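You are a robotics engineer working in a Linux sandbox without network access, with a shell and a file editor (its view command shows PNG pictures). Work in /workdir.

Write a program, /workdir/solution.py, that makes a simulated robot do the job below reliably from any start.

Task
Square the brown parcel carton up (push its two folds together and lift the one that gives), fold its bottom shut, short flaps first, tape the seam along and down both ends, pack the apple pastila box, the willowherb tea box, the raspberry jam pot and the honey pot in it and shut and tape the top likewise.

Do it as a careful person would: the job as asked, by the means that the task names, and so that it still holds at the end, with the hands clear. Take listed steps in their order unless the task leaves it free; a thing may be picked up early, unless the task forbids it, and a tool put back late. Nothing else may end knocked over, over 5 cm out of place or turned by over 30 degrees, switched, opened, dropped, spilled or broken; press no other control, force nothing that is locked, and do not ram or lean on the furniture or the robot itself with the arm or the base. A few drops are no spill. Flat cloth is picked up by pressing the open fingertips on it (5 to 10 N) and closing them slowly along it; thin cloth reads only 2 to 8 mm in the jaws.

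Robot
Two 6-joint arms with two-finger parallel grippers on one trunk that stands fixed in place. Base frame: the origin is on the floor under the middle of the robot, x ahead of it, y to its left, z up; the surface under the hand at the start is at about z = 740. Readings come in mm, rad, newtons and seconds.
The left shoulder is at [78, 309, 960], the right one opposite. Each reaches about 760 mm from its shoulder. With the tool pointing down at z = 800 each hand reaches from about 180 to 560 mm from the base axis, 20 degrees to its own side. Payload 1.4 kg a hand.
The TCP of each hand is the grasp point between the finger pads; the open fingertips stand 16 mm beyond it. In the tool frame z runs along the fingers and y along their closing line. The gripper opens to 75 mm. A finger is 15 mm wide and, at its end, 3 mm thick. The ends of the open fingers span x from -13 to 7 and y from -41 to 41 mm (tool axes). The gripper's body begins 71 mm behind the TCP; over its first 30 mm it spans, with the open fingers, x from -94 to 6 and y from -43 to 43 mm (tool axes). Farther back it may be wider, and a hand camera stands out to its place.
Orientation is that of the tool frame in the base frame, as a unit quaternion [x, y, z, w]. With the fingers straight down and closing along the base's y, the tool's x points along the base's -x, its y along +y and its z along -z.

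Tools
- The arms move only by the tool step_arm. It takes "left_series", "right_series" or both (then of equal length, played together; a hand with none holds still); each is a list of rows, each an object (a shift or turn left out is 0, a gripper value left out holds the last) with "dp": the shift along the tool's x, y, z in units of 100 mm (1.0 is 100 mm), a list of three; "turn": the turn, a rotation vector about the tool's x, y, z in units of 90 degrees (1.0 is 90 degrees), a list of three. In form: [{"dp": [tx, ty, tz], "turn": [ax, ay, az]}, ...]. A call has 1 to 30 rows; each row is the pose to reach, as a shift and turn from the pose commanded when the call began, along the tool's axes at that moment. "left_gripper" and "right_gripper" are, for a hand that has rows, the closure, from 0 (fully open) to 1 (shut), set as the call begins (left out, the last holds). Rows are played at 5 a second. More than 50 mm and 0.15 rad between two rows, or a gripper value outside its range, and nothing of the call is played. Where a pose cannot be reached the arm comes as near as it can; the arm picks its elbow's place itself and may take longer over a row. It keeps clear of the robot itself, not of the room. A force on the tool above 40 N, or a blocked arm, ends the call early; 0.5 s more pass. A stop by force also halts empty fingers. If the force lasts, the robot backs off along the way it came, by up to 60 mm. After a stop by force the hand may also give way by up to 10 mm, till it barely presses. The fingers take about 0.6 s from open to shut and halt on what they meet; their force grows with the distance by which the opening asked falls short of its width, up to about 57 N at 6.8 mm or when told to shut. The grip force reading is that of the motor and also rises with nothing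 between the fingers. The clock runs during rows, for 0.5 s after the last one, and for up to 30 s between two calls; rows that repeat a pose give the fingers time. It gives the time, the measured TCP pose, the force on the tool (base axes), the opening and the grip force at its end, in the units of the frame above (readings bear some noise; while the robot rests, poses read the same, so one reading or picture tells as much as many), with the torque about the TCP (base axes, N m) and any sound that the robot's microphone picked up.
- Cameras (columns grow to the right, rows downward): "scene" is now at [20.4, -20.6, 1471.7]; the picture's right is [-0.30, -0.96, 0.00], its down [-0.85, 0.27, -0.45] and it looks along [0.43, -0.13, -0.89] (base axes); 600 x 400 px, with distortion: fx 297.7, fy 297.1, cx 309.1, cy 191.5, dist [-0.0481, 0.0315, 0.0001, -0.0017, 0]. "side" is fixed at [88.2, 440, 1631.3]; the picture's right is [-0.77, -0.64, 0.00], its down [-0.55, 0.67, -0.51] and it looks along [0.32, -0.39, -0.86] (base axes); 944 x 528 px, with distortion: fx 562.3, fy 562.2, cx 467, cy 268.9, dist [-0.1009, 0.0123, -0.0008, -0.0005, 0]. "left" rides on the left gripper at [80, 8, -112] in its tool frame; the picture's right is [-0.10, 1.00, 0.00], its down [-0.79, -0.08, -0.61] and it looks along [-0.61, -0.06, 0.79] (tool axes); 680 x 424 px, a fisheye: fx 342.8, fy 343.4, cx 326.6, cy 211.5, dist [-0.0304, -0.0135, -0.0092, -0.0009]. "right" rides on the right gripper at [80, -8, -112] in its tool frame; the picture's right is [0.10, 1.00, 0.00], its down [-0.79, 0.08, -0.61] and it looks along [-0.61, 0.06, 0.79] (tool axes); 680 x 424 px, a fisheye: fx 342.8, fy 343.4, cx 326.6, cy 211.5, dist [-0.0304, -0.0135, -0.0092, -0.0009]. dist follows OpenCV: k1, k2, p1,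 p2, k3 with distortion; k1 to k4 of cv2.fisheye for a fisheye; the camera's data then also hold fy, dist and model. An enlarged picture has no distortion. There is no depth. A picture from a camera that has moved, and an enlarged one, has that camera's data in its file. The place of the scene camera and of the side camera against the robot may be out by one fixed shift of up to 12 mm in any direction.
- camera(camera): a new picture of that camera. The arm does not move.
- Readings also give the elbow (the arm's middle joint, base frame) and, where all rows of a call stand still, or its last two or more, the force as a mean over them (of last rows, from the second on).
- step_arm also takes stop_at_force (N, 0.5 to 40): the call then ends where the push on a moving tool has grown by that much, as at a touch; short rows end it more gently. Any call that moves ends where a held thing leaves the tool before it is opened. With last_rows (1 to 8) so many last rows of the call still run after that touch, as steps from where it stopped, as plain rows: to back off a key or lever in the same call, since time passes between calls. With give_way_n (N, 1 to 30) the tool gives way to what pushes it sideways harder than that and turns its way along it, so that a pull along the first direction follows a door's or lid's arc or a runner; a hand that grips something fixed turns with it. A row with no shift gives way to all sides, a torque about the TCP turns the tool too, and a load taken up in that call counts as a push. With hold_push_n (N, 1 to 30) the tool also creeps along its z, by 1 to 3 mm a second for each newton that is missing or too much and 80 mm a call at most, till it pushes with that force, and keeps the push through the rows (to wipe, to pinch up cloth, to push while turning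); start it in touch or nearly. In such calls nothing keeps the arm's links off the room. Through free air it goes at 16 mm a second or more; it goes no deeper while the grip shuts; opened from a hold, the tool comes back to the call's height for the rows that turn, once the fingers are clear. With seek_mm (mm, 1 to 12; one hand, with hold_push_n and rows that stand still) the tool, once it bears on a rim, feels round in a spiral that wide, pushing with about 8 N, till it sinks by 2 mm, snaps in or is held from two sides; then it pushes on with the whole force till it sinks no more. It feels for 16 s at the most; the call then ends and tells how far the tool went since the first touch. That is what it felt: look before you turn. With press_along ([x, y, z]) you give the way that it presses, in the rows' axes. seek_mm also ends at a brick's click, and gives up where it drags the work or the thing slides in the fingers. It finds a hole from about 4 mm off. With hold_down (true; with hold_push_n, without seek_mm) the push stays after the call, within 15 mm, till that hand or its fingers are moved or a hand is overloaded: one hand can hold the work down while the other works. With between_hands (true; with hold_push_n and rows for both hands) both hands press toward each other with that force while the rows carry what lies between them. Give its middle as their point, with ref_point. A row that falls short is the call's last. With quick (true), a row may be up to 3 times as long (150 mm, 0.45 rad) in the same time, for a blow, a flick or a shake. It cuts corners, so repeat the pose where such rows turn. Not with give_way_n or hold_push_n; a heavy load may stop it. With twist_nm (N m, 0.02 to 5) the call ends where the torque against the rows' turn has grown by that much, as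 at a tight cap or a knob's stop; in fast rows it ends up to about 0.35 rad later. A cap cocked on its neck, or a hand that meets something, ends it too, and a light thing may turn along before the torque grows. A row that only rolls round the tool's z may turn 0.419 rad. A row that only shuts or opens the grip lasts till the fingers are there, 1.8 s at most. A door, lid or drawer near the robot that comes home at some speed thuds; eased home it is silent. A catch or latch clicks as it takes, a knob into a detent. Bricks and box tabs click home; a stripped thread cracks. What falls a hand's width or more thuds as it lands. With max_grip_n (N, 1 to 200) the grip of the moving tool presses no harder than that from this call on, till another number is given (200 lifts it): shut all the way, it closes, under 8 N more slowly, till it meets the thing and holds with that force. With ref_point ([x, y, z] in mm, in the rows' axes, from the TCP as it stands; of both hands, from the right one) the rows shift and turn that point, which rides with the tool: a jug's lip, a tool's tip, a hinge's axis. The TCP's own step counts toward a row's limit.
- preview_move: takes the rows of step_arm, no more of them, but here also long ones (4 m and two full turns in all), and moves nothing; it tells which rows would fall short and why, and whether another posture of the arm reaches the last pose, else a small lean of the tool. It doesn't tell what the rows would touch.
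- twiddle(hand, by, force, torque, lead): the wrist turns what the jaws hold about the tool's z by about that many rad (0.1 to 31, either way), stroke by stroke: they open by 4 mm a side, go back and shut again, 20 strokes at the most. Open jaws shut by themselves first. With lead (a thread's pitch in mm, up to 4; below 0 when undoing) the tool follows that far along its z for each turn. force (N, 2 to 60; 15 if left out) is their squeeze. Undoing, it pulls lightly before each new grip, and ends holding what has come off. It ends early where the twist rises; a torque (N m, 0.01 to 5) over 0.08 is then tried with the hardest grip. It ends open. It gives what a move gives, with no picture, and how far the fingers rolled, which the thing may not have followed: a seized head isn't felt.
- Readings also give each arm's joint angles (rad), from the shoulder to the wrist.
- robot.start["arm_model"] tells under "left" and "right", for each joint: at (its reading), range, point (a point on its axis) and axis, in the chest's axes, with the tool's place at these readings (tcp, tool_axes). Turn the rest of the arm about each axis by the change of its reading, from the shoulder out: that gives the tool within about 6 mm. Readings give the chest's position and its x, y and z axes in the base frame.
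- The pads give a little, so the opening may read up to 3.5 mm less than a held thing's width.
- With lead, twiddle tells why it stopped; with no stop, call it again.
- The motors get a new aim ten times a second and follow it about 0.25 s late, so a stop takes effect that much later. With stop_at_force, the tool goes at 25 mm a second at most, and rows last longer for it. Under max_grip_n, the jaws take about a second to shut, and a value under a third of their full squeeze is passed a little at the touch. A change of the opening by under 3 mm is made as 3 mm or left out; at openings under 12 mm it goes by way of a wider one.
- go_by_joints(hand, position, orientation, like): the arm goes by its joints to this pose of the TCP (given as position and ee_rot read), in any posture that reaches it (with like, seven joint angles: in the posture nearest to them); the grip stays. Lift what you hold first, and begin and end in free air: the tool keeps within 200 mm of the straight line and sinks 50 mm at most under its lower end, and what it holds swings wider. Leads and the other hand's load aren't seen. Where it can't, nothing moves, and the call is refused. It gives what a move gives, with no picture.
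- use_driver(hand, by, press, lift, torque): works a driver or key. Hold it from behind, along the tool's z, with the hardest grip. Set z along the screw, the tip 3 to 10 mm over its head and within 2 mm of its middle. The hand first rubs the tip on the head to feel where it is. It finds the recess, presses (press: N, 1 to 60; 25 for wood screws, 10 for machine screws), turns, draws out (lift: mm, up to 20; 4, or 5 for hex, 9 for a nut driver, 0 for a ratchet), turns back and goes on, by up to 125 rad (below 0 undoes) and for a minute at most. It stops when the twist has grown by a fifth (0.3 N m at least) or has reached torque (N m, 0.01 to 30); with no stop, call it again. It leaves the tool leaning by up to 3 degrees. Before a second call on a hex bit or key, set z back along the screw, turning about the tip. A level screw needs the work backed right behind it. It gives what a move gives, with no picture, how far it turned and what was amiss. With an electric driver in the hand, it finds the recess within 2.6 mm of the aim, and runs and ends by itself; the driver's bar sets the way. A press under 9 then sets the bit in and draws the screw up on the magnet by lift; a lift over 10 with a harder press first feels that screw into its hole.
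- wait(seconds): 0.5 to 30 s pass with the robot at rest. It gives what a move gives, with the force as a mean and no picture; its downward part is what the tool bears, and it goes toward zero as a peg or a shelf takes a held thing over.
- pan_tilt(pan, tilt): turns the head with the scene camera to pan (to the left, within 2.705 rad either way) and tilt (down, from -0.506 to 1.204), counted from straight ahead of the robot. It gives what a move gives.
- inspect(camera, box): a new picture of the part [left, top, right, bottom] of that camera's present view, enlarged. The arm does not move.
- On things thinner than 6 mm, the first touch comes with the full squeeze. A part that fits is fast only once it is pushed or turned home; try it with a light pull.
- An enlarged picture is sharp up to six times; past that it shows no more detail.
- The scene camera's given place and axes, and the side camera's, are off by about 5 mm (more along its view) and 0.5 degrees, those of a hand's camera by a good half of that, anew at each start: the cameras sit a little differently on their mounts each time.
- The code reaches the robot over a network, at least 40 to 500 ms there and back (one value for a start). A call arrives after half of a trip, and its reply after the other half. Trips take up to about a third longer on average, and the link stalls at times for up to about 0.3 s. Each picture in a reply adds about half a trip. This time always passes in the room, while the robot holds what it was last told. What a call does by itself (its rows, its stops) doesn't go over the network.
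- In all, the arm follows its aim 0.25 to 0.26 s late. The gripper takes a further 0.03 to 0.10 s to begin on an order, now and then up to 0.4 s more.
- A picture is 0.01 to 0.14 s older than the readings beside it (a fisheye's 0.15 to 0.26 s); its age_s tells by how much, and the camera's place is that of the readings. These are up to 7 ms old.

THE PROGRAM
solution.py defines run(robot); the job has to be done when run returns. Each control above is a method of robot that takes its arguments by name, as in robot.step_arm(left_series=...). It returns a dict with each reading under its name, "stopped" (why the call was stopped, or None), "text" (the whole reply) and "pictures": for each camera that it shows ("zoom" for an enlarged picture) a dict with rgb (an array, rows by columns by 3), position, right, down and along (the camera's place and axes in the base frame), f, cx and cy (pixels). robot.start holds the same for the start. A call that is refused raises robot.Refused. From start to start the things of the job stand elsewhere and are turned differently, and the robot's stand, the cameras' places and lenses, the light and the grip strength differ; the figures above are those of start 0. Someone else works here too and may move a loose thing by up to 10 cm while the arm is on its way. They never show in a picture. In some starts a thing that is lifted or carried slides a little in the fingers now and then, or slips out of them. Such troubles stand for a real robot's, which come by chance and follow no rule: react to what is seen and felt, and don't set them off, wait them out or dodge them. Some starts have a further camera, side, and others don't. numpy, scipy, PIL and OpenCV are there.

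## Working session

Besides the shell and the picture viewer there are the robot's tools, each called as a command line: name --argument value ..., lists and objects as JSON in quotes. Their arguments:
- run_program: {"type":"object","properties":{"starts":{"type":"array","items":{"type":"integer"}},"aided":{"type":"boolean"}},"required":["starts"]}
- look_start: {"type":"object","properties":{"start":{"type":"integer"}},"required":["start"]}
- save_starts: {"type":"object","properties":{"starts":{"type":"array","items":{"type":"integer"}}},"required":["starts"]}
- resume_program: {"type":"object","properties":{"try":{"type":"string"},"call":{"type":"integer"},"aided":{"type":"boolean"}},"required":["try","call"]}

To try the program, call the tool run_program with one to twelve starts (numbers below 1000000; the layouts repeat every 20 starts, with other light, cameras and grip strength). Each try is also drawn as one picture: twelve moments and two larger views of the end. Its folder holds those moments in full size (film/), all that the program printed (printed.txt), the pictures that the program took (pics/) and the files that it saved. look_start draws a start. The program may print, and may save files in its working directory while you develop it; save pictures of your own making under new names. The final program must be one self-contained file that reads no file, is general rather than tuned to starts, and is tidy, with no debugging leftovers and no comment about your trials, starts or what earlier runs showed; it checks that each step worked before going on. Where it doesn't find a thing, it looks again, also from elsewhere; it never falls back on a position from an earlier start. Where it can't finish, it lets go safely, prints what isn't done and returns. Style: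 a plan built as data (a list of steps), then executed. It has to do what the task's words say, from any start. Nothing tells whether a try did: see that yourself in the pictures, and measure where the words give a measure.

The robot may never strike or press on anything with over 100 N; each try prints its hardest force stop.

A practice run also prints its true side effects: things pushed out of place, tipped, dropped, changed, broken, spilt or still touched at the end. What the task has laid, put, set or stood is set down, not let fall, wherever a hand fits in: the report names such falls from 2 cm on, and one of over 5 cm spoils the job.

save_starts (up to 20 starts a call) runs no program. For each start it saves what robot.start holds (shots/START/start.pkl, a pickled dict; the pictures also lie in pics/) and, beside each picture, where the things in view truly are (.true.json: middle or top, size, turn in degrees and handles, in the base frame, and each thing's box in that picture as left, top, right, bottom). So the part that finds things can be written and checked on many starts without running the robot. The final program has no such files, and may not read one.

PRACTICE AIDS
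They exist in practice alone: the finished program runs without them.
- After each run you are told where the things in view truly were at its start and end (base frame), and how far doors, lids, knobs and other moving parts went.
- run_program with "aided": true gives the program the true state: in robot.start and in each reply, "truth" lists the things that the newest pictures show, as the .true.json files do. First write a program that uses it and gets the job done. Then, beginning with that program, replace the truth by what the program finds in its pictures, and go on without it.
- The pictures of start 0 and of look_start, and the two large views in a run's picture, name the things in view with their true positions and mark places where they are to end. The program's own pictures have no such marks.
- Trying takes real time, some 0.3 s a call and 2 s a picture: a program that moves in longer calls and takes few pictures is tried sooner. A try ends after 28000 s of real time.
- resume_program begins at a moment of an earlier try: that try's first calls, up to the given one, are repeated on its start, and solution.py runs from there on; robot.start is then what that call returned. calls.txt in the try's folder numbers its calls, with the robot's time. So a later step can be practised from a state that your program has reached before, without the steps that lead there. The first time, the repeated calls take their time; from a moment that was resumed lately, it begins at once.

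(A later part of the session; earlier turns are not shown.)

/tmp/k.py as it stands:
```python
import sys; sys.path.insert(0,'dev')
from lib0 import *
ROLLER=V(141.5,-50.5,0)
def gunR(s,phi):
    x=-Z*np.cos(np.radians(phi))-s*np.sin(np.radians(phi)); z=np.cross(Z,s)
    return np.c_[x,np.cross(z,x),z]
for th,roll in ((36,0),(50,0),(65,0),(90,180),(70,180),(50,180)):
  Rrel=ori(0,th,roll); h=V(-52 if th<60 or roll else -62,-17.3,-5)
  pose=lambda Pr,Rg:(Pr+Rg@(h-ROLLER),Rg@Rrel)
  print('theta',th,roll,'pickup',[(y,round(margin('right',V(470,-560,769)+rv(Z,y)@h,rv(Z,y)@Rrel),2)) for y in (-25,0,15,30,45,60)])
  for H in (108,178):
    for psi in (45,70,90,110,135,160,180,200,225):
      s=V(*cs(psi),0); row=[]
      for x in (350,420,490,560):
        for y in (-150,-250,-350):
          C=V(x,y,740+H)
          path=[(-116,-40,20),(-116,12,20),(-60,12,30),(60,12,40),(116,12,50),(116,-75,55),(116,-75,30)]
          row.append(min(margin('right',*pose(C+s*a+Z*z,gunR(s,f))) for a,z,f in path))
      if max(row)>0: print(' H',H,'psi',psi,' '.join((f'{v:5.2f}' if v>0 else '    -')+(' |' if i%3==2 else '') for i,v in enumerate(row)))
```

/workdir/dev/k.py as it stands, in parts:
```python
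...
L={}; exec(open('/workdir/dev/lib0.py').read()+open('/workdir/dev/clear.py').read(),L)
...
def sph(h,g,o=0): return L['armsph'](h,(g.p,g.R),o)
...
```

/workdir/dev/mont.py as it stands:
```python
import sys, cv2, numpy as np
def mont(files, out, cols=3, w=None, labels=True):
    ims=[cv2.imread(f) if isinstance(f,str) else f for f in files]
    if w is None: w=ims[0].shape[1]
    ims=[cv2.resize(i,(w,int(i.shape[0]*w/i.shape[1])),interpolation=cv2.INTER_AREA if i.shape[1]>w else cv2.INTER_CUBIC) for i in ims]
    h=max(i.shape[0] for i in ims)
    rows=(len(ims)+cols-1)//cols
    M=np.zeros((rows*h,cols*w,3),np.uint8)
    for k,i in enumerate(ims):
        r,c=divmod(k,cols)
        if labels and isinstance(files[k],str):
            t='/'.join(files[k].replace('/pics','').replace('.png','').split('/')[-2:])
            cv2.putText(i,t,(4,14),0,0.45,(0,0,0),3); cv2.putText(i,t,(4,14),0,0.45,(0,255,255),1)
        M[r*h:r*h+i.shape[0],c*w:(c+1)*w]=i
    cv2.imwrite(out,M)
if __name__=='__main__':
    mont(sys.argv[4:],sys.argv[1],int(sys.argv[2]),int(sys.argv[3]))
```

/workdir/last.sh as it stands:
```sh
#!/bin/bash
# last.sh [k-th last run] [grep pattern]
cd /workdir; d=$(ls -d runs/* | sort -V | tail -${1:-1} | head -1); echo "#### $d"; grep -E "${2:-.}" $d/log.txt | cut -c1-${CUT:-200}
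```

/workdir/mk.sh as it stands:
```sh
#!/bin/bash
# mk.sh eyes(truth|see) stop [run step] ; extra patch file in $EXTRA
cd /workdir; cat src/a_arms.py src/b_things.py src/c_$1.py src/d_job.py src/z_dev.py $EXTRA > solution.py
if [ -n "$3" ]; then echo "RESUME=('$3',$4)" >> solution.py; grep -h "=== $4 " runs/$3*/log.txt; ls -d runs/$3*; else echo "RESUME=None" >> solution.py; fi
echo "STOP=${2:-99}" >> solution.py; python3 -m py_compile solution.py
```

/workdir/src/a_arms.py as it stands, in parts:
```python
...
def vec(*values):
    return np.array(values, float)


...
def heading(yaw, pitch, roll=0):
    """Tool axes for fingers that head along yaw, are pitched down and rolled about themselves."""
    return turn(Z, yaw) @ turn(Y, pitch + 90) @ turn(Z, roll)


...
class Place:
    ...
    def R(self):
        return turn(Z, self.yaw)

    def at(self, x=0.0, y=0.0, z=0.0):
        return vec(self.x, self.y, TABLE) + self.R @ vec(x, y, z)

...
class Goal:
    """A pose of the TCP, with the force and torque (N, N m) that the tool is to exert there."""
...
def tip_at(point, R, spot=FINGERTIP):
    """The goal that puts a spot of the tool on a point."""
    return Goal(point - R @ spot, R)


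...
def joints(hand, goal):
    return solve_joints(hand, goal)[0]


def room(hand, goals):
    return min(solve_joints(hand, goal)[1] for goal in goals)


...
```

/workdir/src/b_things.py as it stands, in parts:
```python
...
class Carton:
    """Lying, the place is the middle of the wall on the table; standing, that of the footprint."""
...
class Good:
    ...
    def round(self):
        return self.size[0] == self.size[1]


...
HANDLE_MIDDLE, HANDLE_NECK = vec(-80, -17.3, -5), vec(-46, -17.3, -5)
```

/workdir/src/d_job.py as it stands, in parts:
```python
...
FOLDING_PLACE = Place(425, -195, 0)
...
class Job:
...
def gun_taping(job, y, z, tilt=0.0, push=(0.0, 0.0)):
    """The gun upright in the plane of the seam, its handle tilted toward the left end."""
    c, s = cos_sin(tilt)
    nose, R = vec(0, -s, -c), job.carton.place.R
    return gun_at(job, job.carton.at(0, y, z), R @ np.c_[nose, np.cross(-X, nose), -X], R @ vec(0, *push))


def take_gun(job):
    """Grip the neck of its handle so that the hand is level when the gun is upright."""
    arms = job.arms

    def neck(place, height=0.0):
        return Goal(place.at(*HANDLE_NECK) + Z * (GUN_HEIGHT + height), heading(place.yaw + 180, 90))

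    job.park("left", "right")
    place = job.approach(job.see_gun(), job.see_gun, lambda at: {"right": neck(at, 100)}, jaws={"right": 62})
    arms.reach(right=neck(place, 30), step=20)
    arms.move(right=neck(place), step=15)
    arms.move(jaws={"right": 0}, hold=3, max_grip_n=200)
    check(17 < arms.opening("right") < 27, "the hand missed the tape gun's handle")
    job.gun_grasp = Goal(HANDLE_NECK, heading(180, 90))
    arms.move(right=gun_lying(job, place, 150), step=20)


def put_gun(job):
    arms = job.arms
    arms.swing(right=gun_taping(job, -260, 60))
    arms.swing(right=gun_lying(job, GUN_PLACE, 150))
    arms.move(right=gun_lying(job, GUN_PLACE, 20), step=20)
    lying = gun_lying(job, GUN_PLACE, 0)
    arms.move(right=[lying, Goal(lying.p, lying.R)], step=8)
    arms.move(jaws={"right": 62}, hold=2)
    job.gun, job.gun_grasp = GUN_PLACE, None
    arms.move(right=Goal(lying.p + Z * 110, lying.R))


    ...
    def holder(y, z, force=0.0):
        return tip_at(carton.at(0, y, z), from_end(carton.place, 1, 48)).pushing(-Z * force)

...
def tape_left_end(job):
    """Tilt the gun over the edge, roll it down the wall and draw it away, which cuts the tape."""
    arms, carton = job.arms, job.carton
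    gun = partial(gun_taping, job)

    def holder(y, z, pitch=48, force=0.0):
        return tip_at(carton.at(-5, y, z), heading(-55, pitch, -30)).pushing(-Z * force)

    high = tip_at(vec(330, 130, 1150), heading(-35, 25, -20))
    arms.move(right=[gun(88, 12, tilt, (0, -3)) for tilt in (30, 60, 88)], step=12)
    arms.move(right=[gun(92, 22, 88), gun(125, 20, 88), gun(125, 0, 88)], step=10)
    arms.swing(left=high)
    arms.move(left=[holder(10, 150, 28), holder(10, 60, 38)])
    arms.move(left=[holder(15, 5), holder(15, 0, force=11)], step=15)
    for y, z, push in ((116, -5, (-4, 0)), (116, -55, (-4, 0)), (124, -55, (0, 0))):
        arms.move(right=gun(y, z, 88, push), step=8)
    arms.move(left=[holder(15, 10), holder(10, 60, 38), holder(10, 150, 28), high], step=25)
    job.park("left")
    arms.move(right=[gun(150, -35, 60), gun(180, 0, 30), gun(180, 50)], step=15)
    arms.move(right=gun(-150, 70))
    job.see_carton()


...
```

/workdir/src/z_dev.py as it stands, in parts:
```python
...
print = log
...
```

```bash
cd /workdir && sed -i 's/gun_lying(job, place, 150)/gun_lying(job, place, 120)/; s/gun_lying(job, GUN_PLACE, 150)/gun_lying(job, GUN_PLACE, 120)/' src/d_job.py && cat > /tmp/q.py <<'E'
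exec(open('/workdir/dev/k.py').read())
import itertools
class J: pass
job=J(); job.gun_grasp=Goal(HANDLE_NECK,heading(180,90)); job.carton=c=Carton(FOLDING_PLACE,'bottom',90)
for tilt in (80,88,95):
  g=gun_taping(job,125,0,tilt); Rg=g.R@job.gun_grasp.R.T; B=sph('right',g,22)+L['gunsph'](c.at(0,125,0),Rg)
  print(tilt,'tcp',g.p,np.degrees(joints('right',g)),[ (n,p.round()) for p,r,n in B if n in('fore',)][::5])
  for z in (0,50,120):
    best=[]
    for yaw,pitch,roll in itertools.product((-75,-65,-55,-45),(25,35,45,55),(-90,-60,-30,0,30,60,90)):
        h=tip_at(c.at(-5,15,z),heading(yaw,pitch,roll)); m=room('left',[h])
        if m>0.1:
            A=sph('left',h,0); best.append((L['gap'](A,B),yaw,pitch,roll,round(m,2)))
    print(z,sorted(best,reverse=True)[:4])
E
python3 /tmp/q.py
```

```text
80 tcp [430.  108.9 980.3] [ 65.8  48.4  91.2 -49.5 155.8 -80. ] [('fore', array([ 176.,  -42., 1151.])), ('fore', array([ 208.,   28., 1061.]))]
0 [((41, 'wrist', 'roll'), -55, 55, -60, np.float64(0.22)), ((40, 'fore', 'fore'), -45, 55, -60, np.float64(0.29)), ((38, 'fore', 'fore'), -55, 45, -30, np.float64(0.53)), ((35, 'upper', 'fore'), -65, 55, -60, np.float64(0.12))]
50 [((53, 'plate', 'roll'), -65, 45, -30, np.float64(0.25)), ((53, 'fore', 'fore'), -55, 45, -30, np.float64(0.33)), ((45, 'wrist', 'roll'), -65, 45, -60, np.float64(0.35)), ((45, 'plate', 'roll'), -55, 45, -60, np.float64(0.46))]
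120 [((77, 'upper', 'wrist'), -55, 45, -60, np.float64(0.12)), ((73, 'fore', 'fore'), -45, 45, -60, np.float64(0.17)), ((72, 'plate', 'roll'), -65, 35, -30, np.float64(0.34)), ((71, 'fore', 'fore'), -55, 35, -30, np.float64(0.42))]
88 tcp [430.  116.2 954.7] [ 66.1  54.   88.9 -52.8 156.1 -88. ] [('fore', array([ 181.,  -26., 1128.])), ('fore', array([ 210.,   40., 1032.]))]
0 [((47, 'plate', 'roller'), -55, 55, -60, np.float64(0.22)), ((45, 'fore', 'fore'), -45, 55, -60, np.float64(0.29)), ((43, 'upper', 'fore'), -65, 55, -60, np.float64(0.12)), ((40, 'plate', 'roller'), -55, 45, -30, np.float64(0.53))]
50 [((65, 'fore', 'fore'), -65, 45, -30, np.float64(0.25)), ((60, 'plate', 'roll'), -65, 45, -60, np.float64(0.35)), ((59, 'plate', 'roll'), -55, 45, -60, np.float64(0.46)), ((58, 'plate', 'roll'), -75, 45, -60, np.float64(0.18))]
120 [((85, 'cam', 'fore'), -65, 35, -30, np.float64(0.34)), ((82, 'cam', 'upper'), -55, 45, -60, np.float64(0.12)), ((80, 'plate', 'roll'), -65, 35, -60, np.float64(0.43)), ((79, 'cam', 'upper'), -55, 35, -60, np.float64(0.55))]
95 tcp [430.  119.7 931.7] [ 66.3  58.6  87.3 -56.  156.3 -95. ] [('fore', array([ 186.,  -14., 1106.])), ('fore', array([ 212.,   47., 1007.]))]
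0 [((48, 'fore', 'fore'), -45, 55, -60, np.float64(0.29)), ((47, 'plate', 'roller'), -55, 55, -60, np.float64(0.22)), ((45, 'plate', 'roller'), -65, 55, -60, np.float64(0.12)), ((40, 'plate', 'roller'), -55, 45, -30, np.float64(0.53))]
50 [((71, 'plate', 'roll'), -65, 45, -60, np.float64(0.35)), ((69, 'plate', 'roll'), -75, 45, -60, np.float64(0.18)), ((68, 'fore', 'fore'), -65, 45, -30, np.float64(0.25)), ((67, 'fore', 'fore'), -55, 45, -60, np.float64(0.46))]
120 [((86, 'cam', 'fore'), -75, 35, -60, np.float64(0.26)), ((85, 'plate', 'roll'), -65, 45, -90, np.float64(0.2)), ((85, 'cam', 'fore'), -65, 35, -30, np.float64(0.34)), ((82, 'cam', 'upper'), -45, 45, -60, np.float64(0.17))]
```

```bash
cd /workdir && python3 - <<'E'
s=open('/workdir/src/d_job.py').read()
s=s.replace("def holder(y, z, pitch=48, force=0.0):","def holder(y, z, pitch=52, force=0.0):").replace("heading(-55, pitch, -30)","heading(-52, pitch, -58)")
s=s.replace("tip_at(vec(330, 130, 1150), heading(-35, 25, -20))","tip_at(vec(500, 180, 1100), heading(-15, 30, -55))")
s=s.replace("holder(10, 150, 28), holder(10, 60, 38)]","holder(10, 170, 32), holder(10, 70, 45)]").replace("holder(10, 60, 38), holder(10, 150, 28)","holder(10, 70, 45), holder(10, 170, 32)")
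open('/workdir/src/d_job.py','w').write(s)
E
./mk.sh truth 99; python3 dev/dry2.py 19 | tail -n +9; ./mk.sh truth 99 055_start0 10
```

```text
=== 13 @143 tape down its left end t=223 cpu=4
=== 17 @191 end t=314 cpu=6

=== 10 @118 end t=189 cpu=1
runs/055_start0
```

resume_program --try "055_start0" --call 118 --aided true

```text
start 0: the program ran to its end; ended at 347 s after 88 calls; force stops 0; side effects: none; picture: runs/056_start0/film.png
truly, at the start (base frame, mm): brown parcel carton middle [466.0, -163.0, 742.0], turned -114.0 degrees; apple pastila box middle [515.0, 89.0, 765.0], turned -97.0 degrees; brown parcel carton inside top [425.0, -145.0, 813.0], turned -114.0 degrees; willowherb tea box middle [599.0, 78.0, 783.0], turned -97.0 degrees; raspberry jam pot middle [434.0, 144.0, 785.0], turned -97.0 degrees; honey pot middle [423.0, 57.0, 785.0], turned -97.0 degrees; brown parcel carton back bottom flap middle [330.0, -256.0, 751.0], turned to 0.0 degrees (shut 90.0, open 0.0); brown parcel carton front bottom flap middle [387.0, -128.0, 742.0], turned to 0.0 degrees (shut 90.0, open 0.0); brown parcel carton right bottom flap middle [322.0, -285.0, 744.0], turned to -0.0 degrees (shut 90.0, open 0.0); brown parcel carton left bottom flap middle [403.0, -102.0, 748.0], turned to 0.0 degrees (shut 90.0, open 0.0); brown parcel carton back wall middle [410.0, -291.0, 751.0], turned to 178.0 degrees (shut 90.0, open 0.0); brown parcel carton left wall middle [478.0, -136.0, 748.0], turned to 2.0 degrees (shut 90.0, open 0.0); brown parcel carton back top flap middle [489.0, -326.0, 751.0], turned to 0.0 degrees (shut 90.0, open 0.0); brown parcel carton front top flap middle [545.0, -198.0, 742.0], turned to 0.0 degrees (shut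 90.0, open 0.0); brown parcel carton left top flap middle [553.0, -169.0, 748.0], turned to 0.0 degrees (shut 90.0, open 0.0); parcel goods board middle [508.0, 90.0, 744.0], turned -97.0 degrees
truly, at the end (base frame, mm): brown parcel carton middle [412.0, -92.0, 792.0], turned -56.0 degrees; apple pastila box middle [515.0, 89.0, 765.0], turned -97.0 degrees; brown parcel carton inside top [353.0, -133.0, 748.0], turned -56.0 degrees; willowherb tea box middle [599.0, 78.0, 783.0], turned -97.0 degrees; raspberry jam pot middle [434.0, 144.0, 785.0], turned -97.0 degrees; honey pot middle [423.0, 57.0, 785.0], turned -97.0 degrees; brown parcel carton right wall middle [410.0, -217.0, 792.0], turned to 89.6 degrees (shut 90.0, open 0.0); brown parcel carton left wall middle [295.0, -49.0, 792.0], turned to 89.6 degrees (shut 90.0, open 0.0); brown parcel carton right top flap middle [410.0, -217.0, 875.0], turned to 1.2 degrees (shut 90.0, open 0.0); brown parcel carton left top flap middle [295.0, -49.0, 875.0], turned to -0.4 degrees (shut 90.0, open 0.0); brown parcel carton right bottom flap middle [390.0, -188.0, 746.0], turned to 89.9 degrees (shut 90.0, open 0.0); brown parcel carton left bottom flap middle [316.0, -78.0, 746.0], turned to 89.9 degrees (shut 90.0, open 0.0); brown parcel carton front bottom flap middle [382.0, -112.0, 742.0], turned to 90.2 degrees (shut 90.0, open 0.0); brown parcel carton back bottom flap middle [323.0, -154.0, 742.0], turned to 90.2 degrees (shut 90.0, open 0.0); brown parcel carton back wall middle [293.0, -174.0, 792.0], turned to 90.4 degrees (shut 90.0, open 0.0); brown parcel carton front top flap middle [412.0, -92.0, 879.0], turned to -0.4 degrees (shut 90.0, open 0.0)
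truly, parts that move: brown parcel carton back bottom flap turns from 90 (shut) to 0 (open) degrees: 0 at the start, -2.7 to 90.3 on the way, 90.2 at the end; brown parcel carton front bottom flap turns from 90 (shut) to 0 (open) degrees: 0 at the start, -1 to 90.3 on the way, 90.2 at the end; brown parcel carton right bottom flap turns from 90 (shut) to 0 (open) degrees: -0 at the start, -0 to 100.4 on the way, 89.9 at the end; brown parcel carton left bottom flap turns from 90 (shut) to 0 (open) degrees: 0 at the start, -3.5 to 113.4 on the way, 89.9 at the end; brown parcel carton back wall turns from 90 (shut) to 0 (open) degrees: 178 at the start, 90.3 to 178 on the way, 90.4 at the end; brown parcel carton left wall turns from 90 (shut) to 0 (open) degrees: 2 at the start, 2 to 89.7 on the way, 89.6 at the end; brown parcel carton back top flap turns from 90 (shut) to 0 (open) degrees: 0 at the start, 0 to 10.3 on the way, 1.2 at the end; brown parcel carton front top flap turns from 90 (shut) to 0 (open) degrees: 0 at the start, -1.8 to 2.7 on the way, -0.4 at the end
```

```bash
cd /workdir; ./last.sh 1 | cut -d' ' -f1,3-
```

```text
####
=== @118 set the carton straight t=189 cpu=0
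[119] L(428,-42,969) e(0,0,-2) F(0,1,-1) o0 R(487,-327,971) e(-1,-1,0) F(-4,2,-2) o62 | c(387,-197,861) y12 t90 bb33 fb40 lb86 lw89 rb86
[122] L(430,-62,836) e(-1,0,0) F(-2,1,1) o0 R(482,-306,835) e(-2,1,-1) F(-2,0,1) o62 | c(387,-197,861) y12 t90 fb40 lb86 lw89 rb86
[123] L(438,-83,843) e(2,-2,7) F(-2,6,0) o0 R(479,-287,835) e(-1,1,-1) F(4,-5,-1) o62 | c(388,-193,861) y13 t90 fb39 lb86 lw90 rb85
[124] L(429,-92,841) e(4,-1,5) F(-1,3,1) o0 R(423,-302,833) e(-2,0,-3) F(0,-4,0) o62 | c(358,-189,861) y1 t90 fb39 lb86 lw90 rb85
[125] L(425,-61,833) e(0,0,-3) F(3,-2,-1) o0 R(426,-333,836) e(1,-1,0) F(-1,1,1) o62 | c(356,-190,861) y1 t90 fb39 lb86 lw90 rb85
[126] L(426,-40,963) e(1,1,-3) F(0,0,-2) o0 R(425,-353,965) e(0,-1,-1) F(0,0,-2) o62 | c(356,-190,861) y1 t90 bb33 fb39 lb86 lw90 rb85
=== @128 take the tape gun t=200 cpu=1
[129] L(281,481,965) e(-1,0,1) F(1,0,1) o0 R(195,-578,976) e(4,-6,2) F(1,-3,2) o62 | c(356,-190,861) y1 t90 fb39 rb85 rw90
[133] R(394,-653,852) e(3,-1,4) F(-3,4,-1) o62 | c(356,-190,861) y1 t90 rb85 rw90
[136] R(394,-653,780) e(3,-1,2) F(1,-2,0) o62 | c(356,-190,861) y1 t90 rb85 rw90
[137] R(391,-651,775) e(0,2,-3) F(2,-1,1) o62 | c(356,-190,861) y1 t90 rb85 rw90
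[138] R(392,-652,750) e(2,0,2) F(0,-2,5) o62 | c(356,-190,861) y1 t90 rb85 rw90
[139] R(395,-658,752) e(4,-5,4) F(0,-1,5) o22 | c(356,-190,861) y1 t90 rb85 rw90
[140] R(393,-655,864) e(3,-2,-4) F(0,2,-5) o22 | c(356,-190,861) y1 t90 rb85 rw90
=== @140 tape the bottom seam t=218 cpu=1
[141] L(426,-120,1001) e(-1,-2,1) F(3,-2,2) o75 R(455,-481,1123) e(1,0,1) F(2,-1,-3) o22 | c(356,-190,861) y1 t90 bb33 fb39 lb86 lw90 rb85
[142] L(426,-132,980) e(-1,1,0) F(-2,3,-1) o75 | c(356,-190,861) y1 t90 bb33 fb39 lb86 lw90 rb85
[143] L(431,-138,927) e(4,-5,12) F(-1,0,14) o75 | c(356,-190,861) y1 t90 bb81 fb85 lb89 lw90 rb89
[144] L(431,-137,922) e(4,-4,7) F(0,0,14) o37 | c(355,-190,861) y1 t90 bb90 fb90 lb90 lw90 rb90
[145] R(451,-360,1051) e(-1,1,0) F(2,-1,-3) o22 | c(355,-190,861) y1 t90 bb90 fb90 lb90 lw90 rb90
[146] R(451,-337,1052) e(-1,0,1) F(1,-6,-4) o22 | c(352,-184,861) y-1 t90 bb90 fb90 lb90 lw90 rb90
[147] R(450,-336,1092) e(-2,2,-3) F(0,-4,-7) o22 | c(352,-183,862) y-1 t90 bb90 fb90 lb90 lw90 rb90 heard: rip
[148] R(450,-337,1119) e(-2,0,3) F(0,0,-6) o22 | c(352,-184,861) y-1 t90 bb90 fb90 lb90 lw90 rb90
[149] R(450,-316,1121) e(-2,1,3) F(0,-1,-6) o22 | c(352,-184,861) y-1 t90 bb90 fb90 lb90 lw90 rb90
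[150] R(449,-314,1119) e(-2,-1,5) F(0,-1,2) o22 | c(352,-184,861) y-1 t90 bb90 fb90 lb90 lw90 rb90 heard: rip
[151] R(450,-268,1119) e(0,-2,5) F(-1,0,0) o22 | c(352,-184,861) y-1 t90 bb90 fb90 lb90 lw90 rb90 heard: rip
[152] L(423,41,981) e(-1,0,-4) F(0,0,-1) o37 | c(352,-184,861) y-1 t90 bb90 fb90 lb90 lw90 rb90
[153] L(282,481,964) e(0,0,0) F(1,2,0) o37 | c(352,-184,861) y-1 t90 bb90 fb90 lb90 lw90 rb90
[154] R(446,-135,1118) e(-2,-1,3) F(-3,-2,0) o22 | c(352,-184,861) y-1 t90 bb90 fb90 lb90 lw90 rb90 heard: rip, rip, rip
=== @157 tape down its left end t=252 cpu=1
[158] R(445,87,967) e(-4,-1,0) F(-1,-3,0) o22 | c(352,-184,861) y-1 t90 bb90 fb90 lb90 lw90
[159] R(445,125,957) e(-5,0,2) F(0,-2,-3) o22 | c(352,-184,861) y-1 t90 bb90 fb90 lb90 lw90
[160] L(499,180,1097) e(-1,0,-3) F(0,-1,0) o37 | c(352,-184,861) y-1 t90 bb90 fb90 lb90 lw90
[161] L(419,-177,988) e(0,-2,3) F(-1,1,0) o37 | c(352,-184,861) y-1 t90 bb90 fb90 lb90 lw90 rb90
[162] L(418,-171,931) e(-1,-1,16) F(-3,2,17) o36 | c(355,-184,861) y-1 t90 bb90 fb90 lb90 lw90 rb90
[163] R(449,102,947) e(-2,-15,-3) F(1,4,-4) o22 | c(355,-185,861) y-1 t90 bb90 fb90 lb90 lw90 rb90
[164] R(449,104,899) e(-1,-12,-1) F(-1,0,-2) o22 | c(355,-185,861) y-1 t90 bb90 fb90 lb90 lw90 rb90
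[165] R(448,123,904) e(-3,-2,4) F(-1,-3,-3) o22 | c(355,-185,861) y-1 t90 bb90 fb90 lb90 lw90 rb90
[166] L(501,179,1098) e(1,-1,-2) F(2,0,0) o37 | c(355,-185,861) y-1 t90 bb90 fb90 lb90 lw90
[167] L(282,483,965) e(0,1,1) F(-1,-1,-1) o37 | c(355,-185,861) y-1 t90 bb90 fb90 lb90 lw90
[168] R(444,-37,1155) e(-3,2,2) F(2,4,-4) o22 | c(355,-185,861) y-1 t90 bb90 fb90 lb90 lw90 rb90 heard: snap
[169] R(441,-370,1172) e(0,-1,0) F(-1,1,-5) o22 | c(355,-185,861) y-1 t90 bb90 fb90 lb90 lw90 rb90
=== @171 put the tape gun down t=291 cpu=1
[172] R(442,-481,1161) e(-1,-1,-1) F(-1,2,-6) o22 | c(355,-185,861) y-1 t90 bb90 fb90 rb90 rw90
[173] R(399,-665,873) e(5,-3,5) F(-1,1,-5) o22 | c(355,-185,861) y-1 t90 rb90 rw90
[174] R(399,-666,770) e(4,-4,2) F(0,0,-5) o22 | c(355,-185,861) y-1 t90 rb90 rw90
[175] R(398,-667,753) e(4,-5,5) F(1,-2,1) o22 | c(355,-185,861) y-1 t90 rb90 rw90
[176] R(395,-661,753) e(1,1,5) F(-2,1,6) o62 | c(355,-185,861) y-1 t90 rb90 rw90
[177] R(397,-662,856) e(2,0,-2) F(-3,4,-1) o62 | c(355,-185,861) y-1 t90 rb90 rw90
=== @177 tip the carton on its side t=305 cpu=1
[178] L(429,-42,971) e(0,0,0) F(-1,1,-1) o0 R(424,-334,969) e(-1,-1,-2) F(2,-1,0) o62 | c(355,-185,861) y-1 t90 bb90 fb90 lb90 lw90 rb90
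[181] L(428,-61,863) e(-1,1,-2) F(0,1,1) o0 R(424,-314,863) e(-1,-1,-2) F(0,-1,1) o62 | c(355,-185,861) y-1 t90 bb90 fb90 lb90 lw90 rb90
[182] L(432,-87,876) e(3,-5,11) F(-1,12,1) o0 R(422,-294,866) e(-3,0,1) F(0,-10,-1) o62 | c(360,-178,861) y-4 t90 bb90 fb90 lb90 lw90 rb90
[183] L(429,-85,883) e(0,-2,-2) F(0,8,-2) o0 R(422,-291,883) e(-3,2,-2) F(0,-7,-2) o62 | c(361,-179,864) y-1 t90 bb90 fb90 lb90 lw90 rb90
[184] L(427,-83,894) e(-2,-1,-1) F(-2,8,-2) o0 R(423,-290,895) e(-2,3,0) F(-2,-6,1) o62 | c(359,-178,895) y0 t103 bb90 fb90 lb90 lw90 rb90
[185] L(379,-121,895) e(-1,0,-5) F(-2,11,-2) o0 R(380,-327,905) e(0,5,5) F(-1,-7,-1) o62 | c(320,-214,921) y1 t115 bb90 fb90 lb90 lw90 rb90
[186] L(392,-130,862) e(4,-9,23) F(0,9,5) o0 R(390,-335,839) e(2,-3,0) F(-3,-8,2) o62 | c(330,-224,905) y1 t114 bb90 bt10 fb90 lb90 lw90 rb90
[187] L(417,-130,832) e(7,-9,25) F(-3,12,4) o0 R(412,-335,809) e(2,-3,2) F(-2,-8,1) o62 | c(370,-224,919) y2 t127 bb90 bt7 fb90 lb90 lw90 rb90 rt3
[188] L(411,-93,816) e(1,-2,-1) F(2,-3,0) o0 R(412,-361,815) e(2,1,-2) F(1,0,0) o62 | c(464,-215,885) y2 t180 fb90 lb90 lw90 rb90
=== @191 stand it upright t=323 cpu=1
[192] L(459,-71,920) e(0,0,-3) F(0,0,0) o0 R(469,-361,921) e(0,1,-2) F(2,-2,0) o62 | c(464,-215,885) y2 t180 bb90 fb90 lb90 lw90 rb90
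[196] L(459,-90,816) e(0,1,-1) F(1,0,1) o0 R(468,-342,816) e(-1,0,-1) F(0,0,1) o62 | c(464,-215,885) y2 t180 bb90 fb90 lb90 lw90 rb90
[197] L(465,-116,828) e(4,-5,11) F(0,10,0) o0 R(465,-322,818) e(-3,0,1) F(0,-9,-1) o62 | c(470,-210,885) y-1 t180 bb90 fb90 lb90 lw90 rb90
[198] L(461,-112,835) e(1,-1,-2) F(1,8,-2) o0 R(464,-318,834) e(-4,4,-3) F(1,-9,-2) o62 | c(468,-208,888) y0 t179 bb90 fb90 lb90 lw90 rb90
[199] L(459,-112,893) e(-2,-1,-2) F(-4,10,0) o0 R(467,-318,899) e(-1,4,4) F(-1,-7,0) o62 | c(481,-206,951) y2 t168 bb90 fb90 lb90 lw90 rb90
[200] L(263,-69,905) e(5,-5,5) F(-2,3,0) o0 R(383,-236,895) e(9,5,-5) F(1,-5,0) o62 | c(345,-134,957) y34 t160 bb90 fb90 lb90 lw90 rb90
[201] L(273,-76,842) e(8,-16,22) F(-6,9,6) o0 R(396,-238,808) e(16,-1,-12) F(1,-6,0) o62 | c(373,-126,881) y34 t137 bb90 fb90 lb90 lw90 rb90
[202] L(288,-61,802) e(4,-13,14) F(-5,6,1) o0 R(411,-223,779) e(13,2,-9) F(1,-6,1) o62 | c(412,-94,792) y34 t90 bb90 fb90 lb90 lw90 rb90
[203] L(267,-23,798) e(0,-1,0) F(0,-1,-1) o0 R(431,-252,788) e(16,-2,-10) F(0,1,0) o62 | c(412,-92,792) y34 t90 bb90 fb90 lb90 lw90 rb90
=== @206 end t=345 cpu=2
```

```bash
cd /workdir && ls && wc -l src/*.py && cat mk.sh last.sh pic.sh
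```

```text
__pycache__
dev
last.sh
mk.sh
pic.sh
pics
runs
shots
solution.py
src
start0
view
  278 src/a_arms.py
   47 src/b_things.py
   30 src/c_truth.py
  431 src/d_job.py
   67 src/z_dev.py
  853 total
#!/bin/bash
# mk.sh eyes(truth|see) stop [run step] ; extra patch file in $EXTRA
cd /workdir; cat src/a_arms.py src/b_things.py src/c_$1.py src/d_job.py src/z_dev.py $EXTRA > solution.py
if [ -n "$3" ]; then echo "RESUME=('$3',$4)" >> solution.py; grep -h "=== $4 " runs/$3*/log.txt; ls -d runs/$3*; else echo "RESUME=None" >> solution.py; fi
echo "STOP=${2:-99}" >> solution.py; python3 -m py_compile solution.py
#!/bin/bash
# last.sh [k-th last run] [grep pattern]
cd /workdir; d=$(ls -d runs/* | sort -V | tail -${1:-1} | head -1); echo "#### $d"; grep -E "${2:-.}" $d/log.txt | cut -c1-${CUT:-200}
#!/bin/bash
# pic.sh k cols width n1 n2 ... (call numbers; none = all zooms)
cd /workdir; d=$(ls -d runs/* | sort -V | tail -${1:-1} | head -1); c=$2; w=$3; shift 3
if [ $# = 0 ]; then f=$(ls $d/v*_zoom.png | tail -${N:-16}); else f=$(for n in "$@"; do ls $d/v$(printf %03d $n)_*.png; done); fi
rm -f view/a.png; python3 dev/mont.py view/a.png $c $w $f
```

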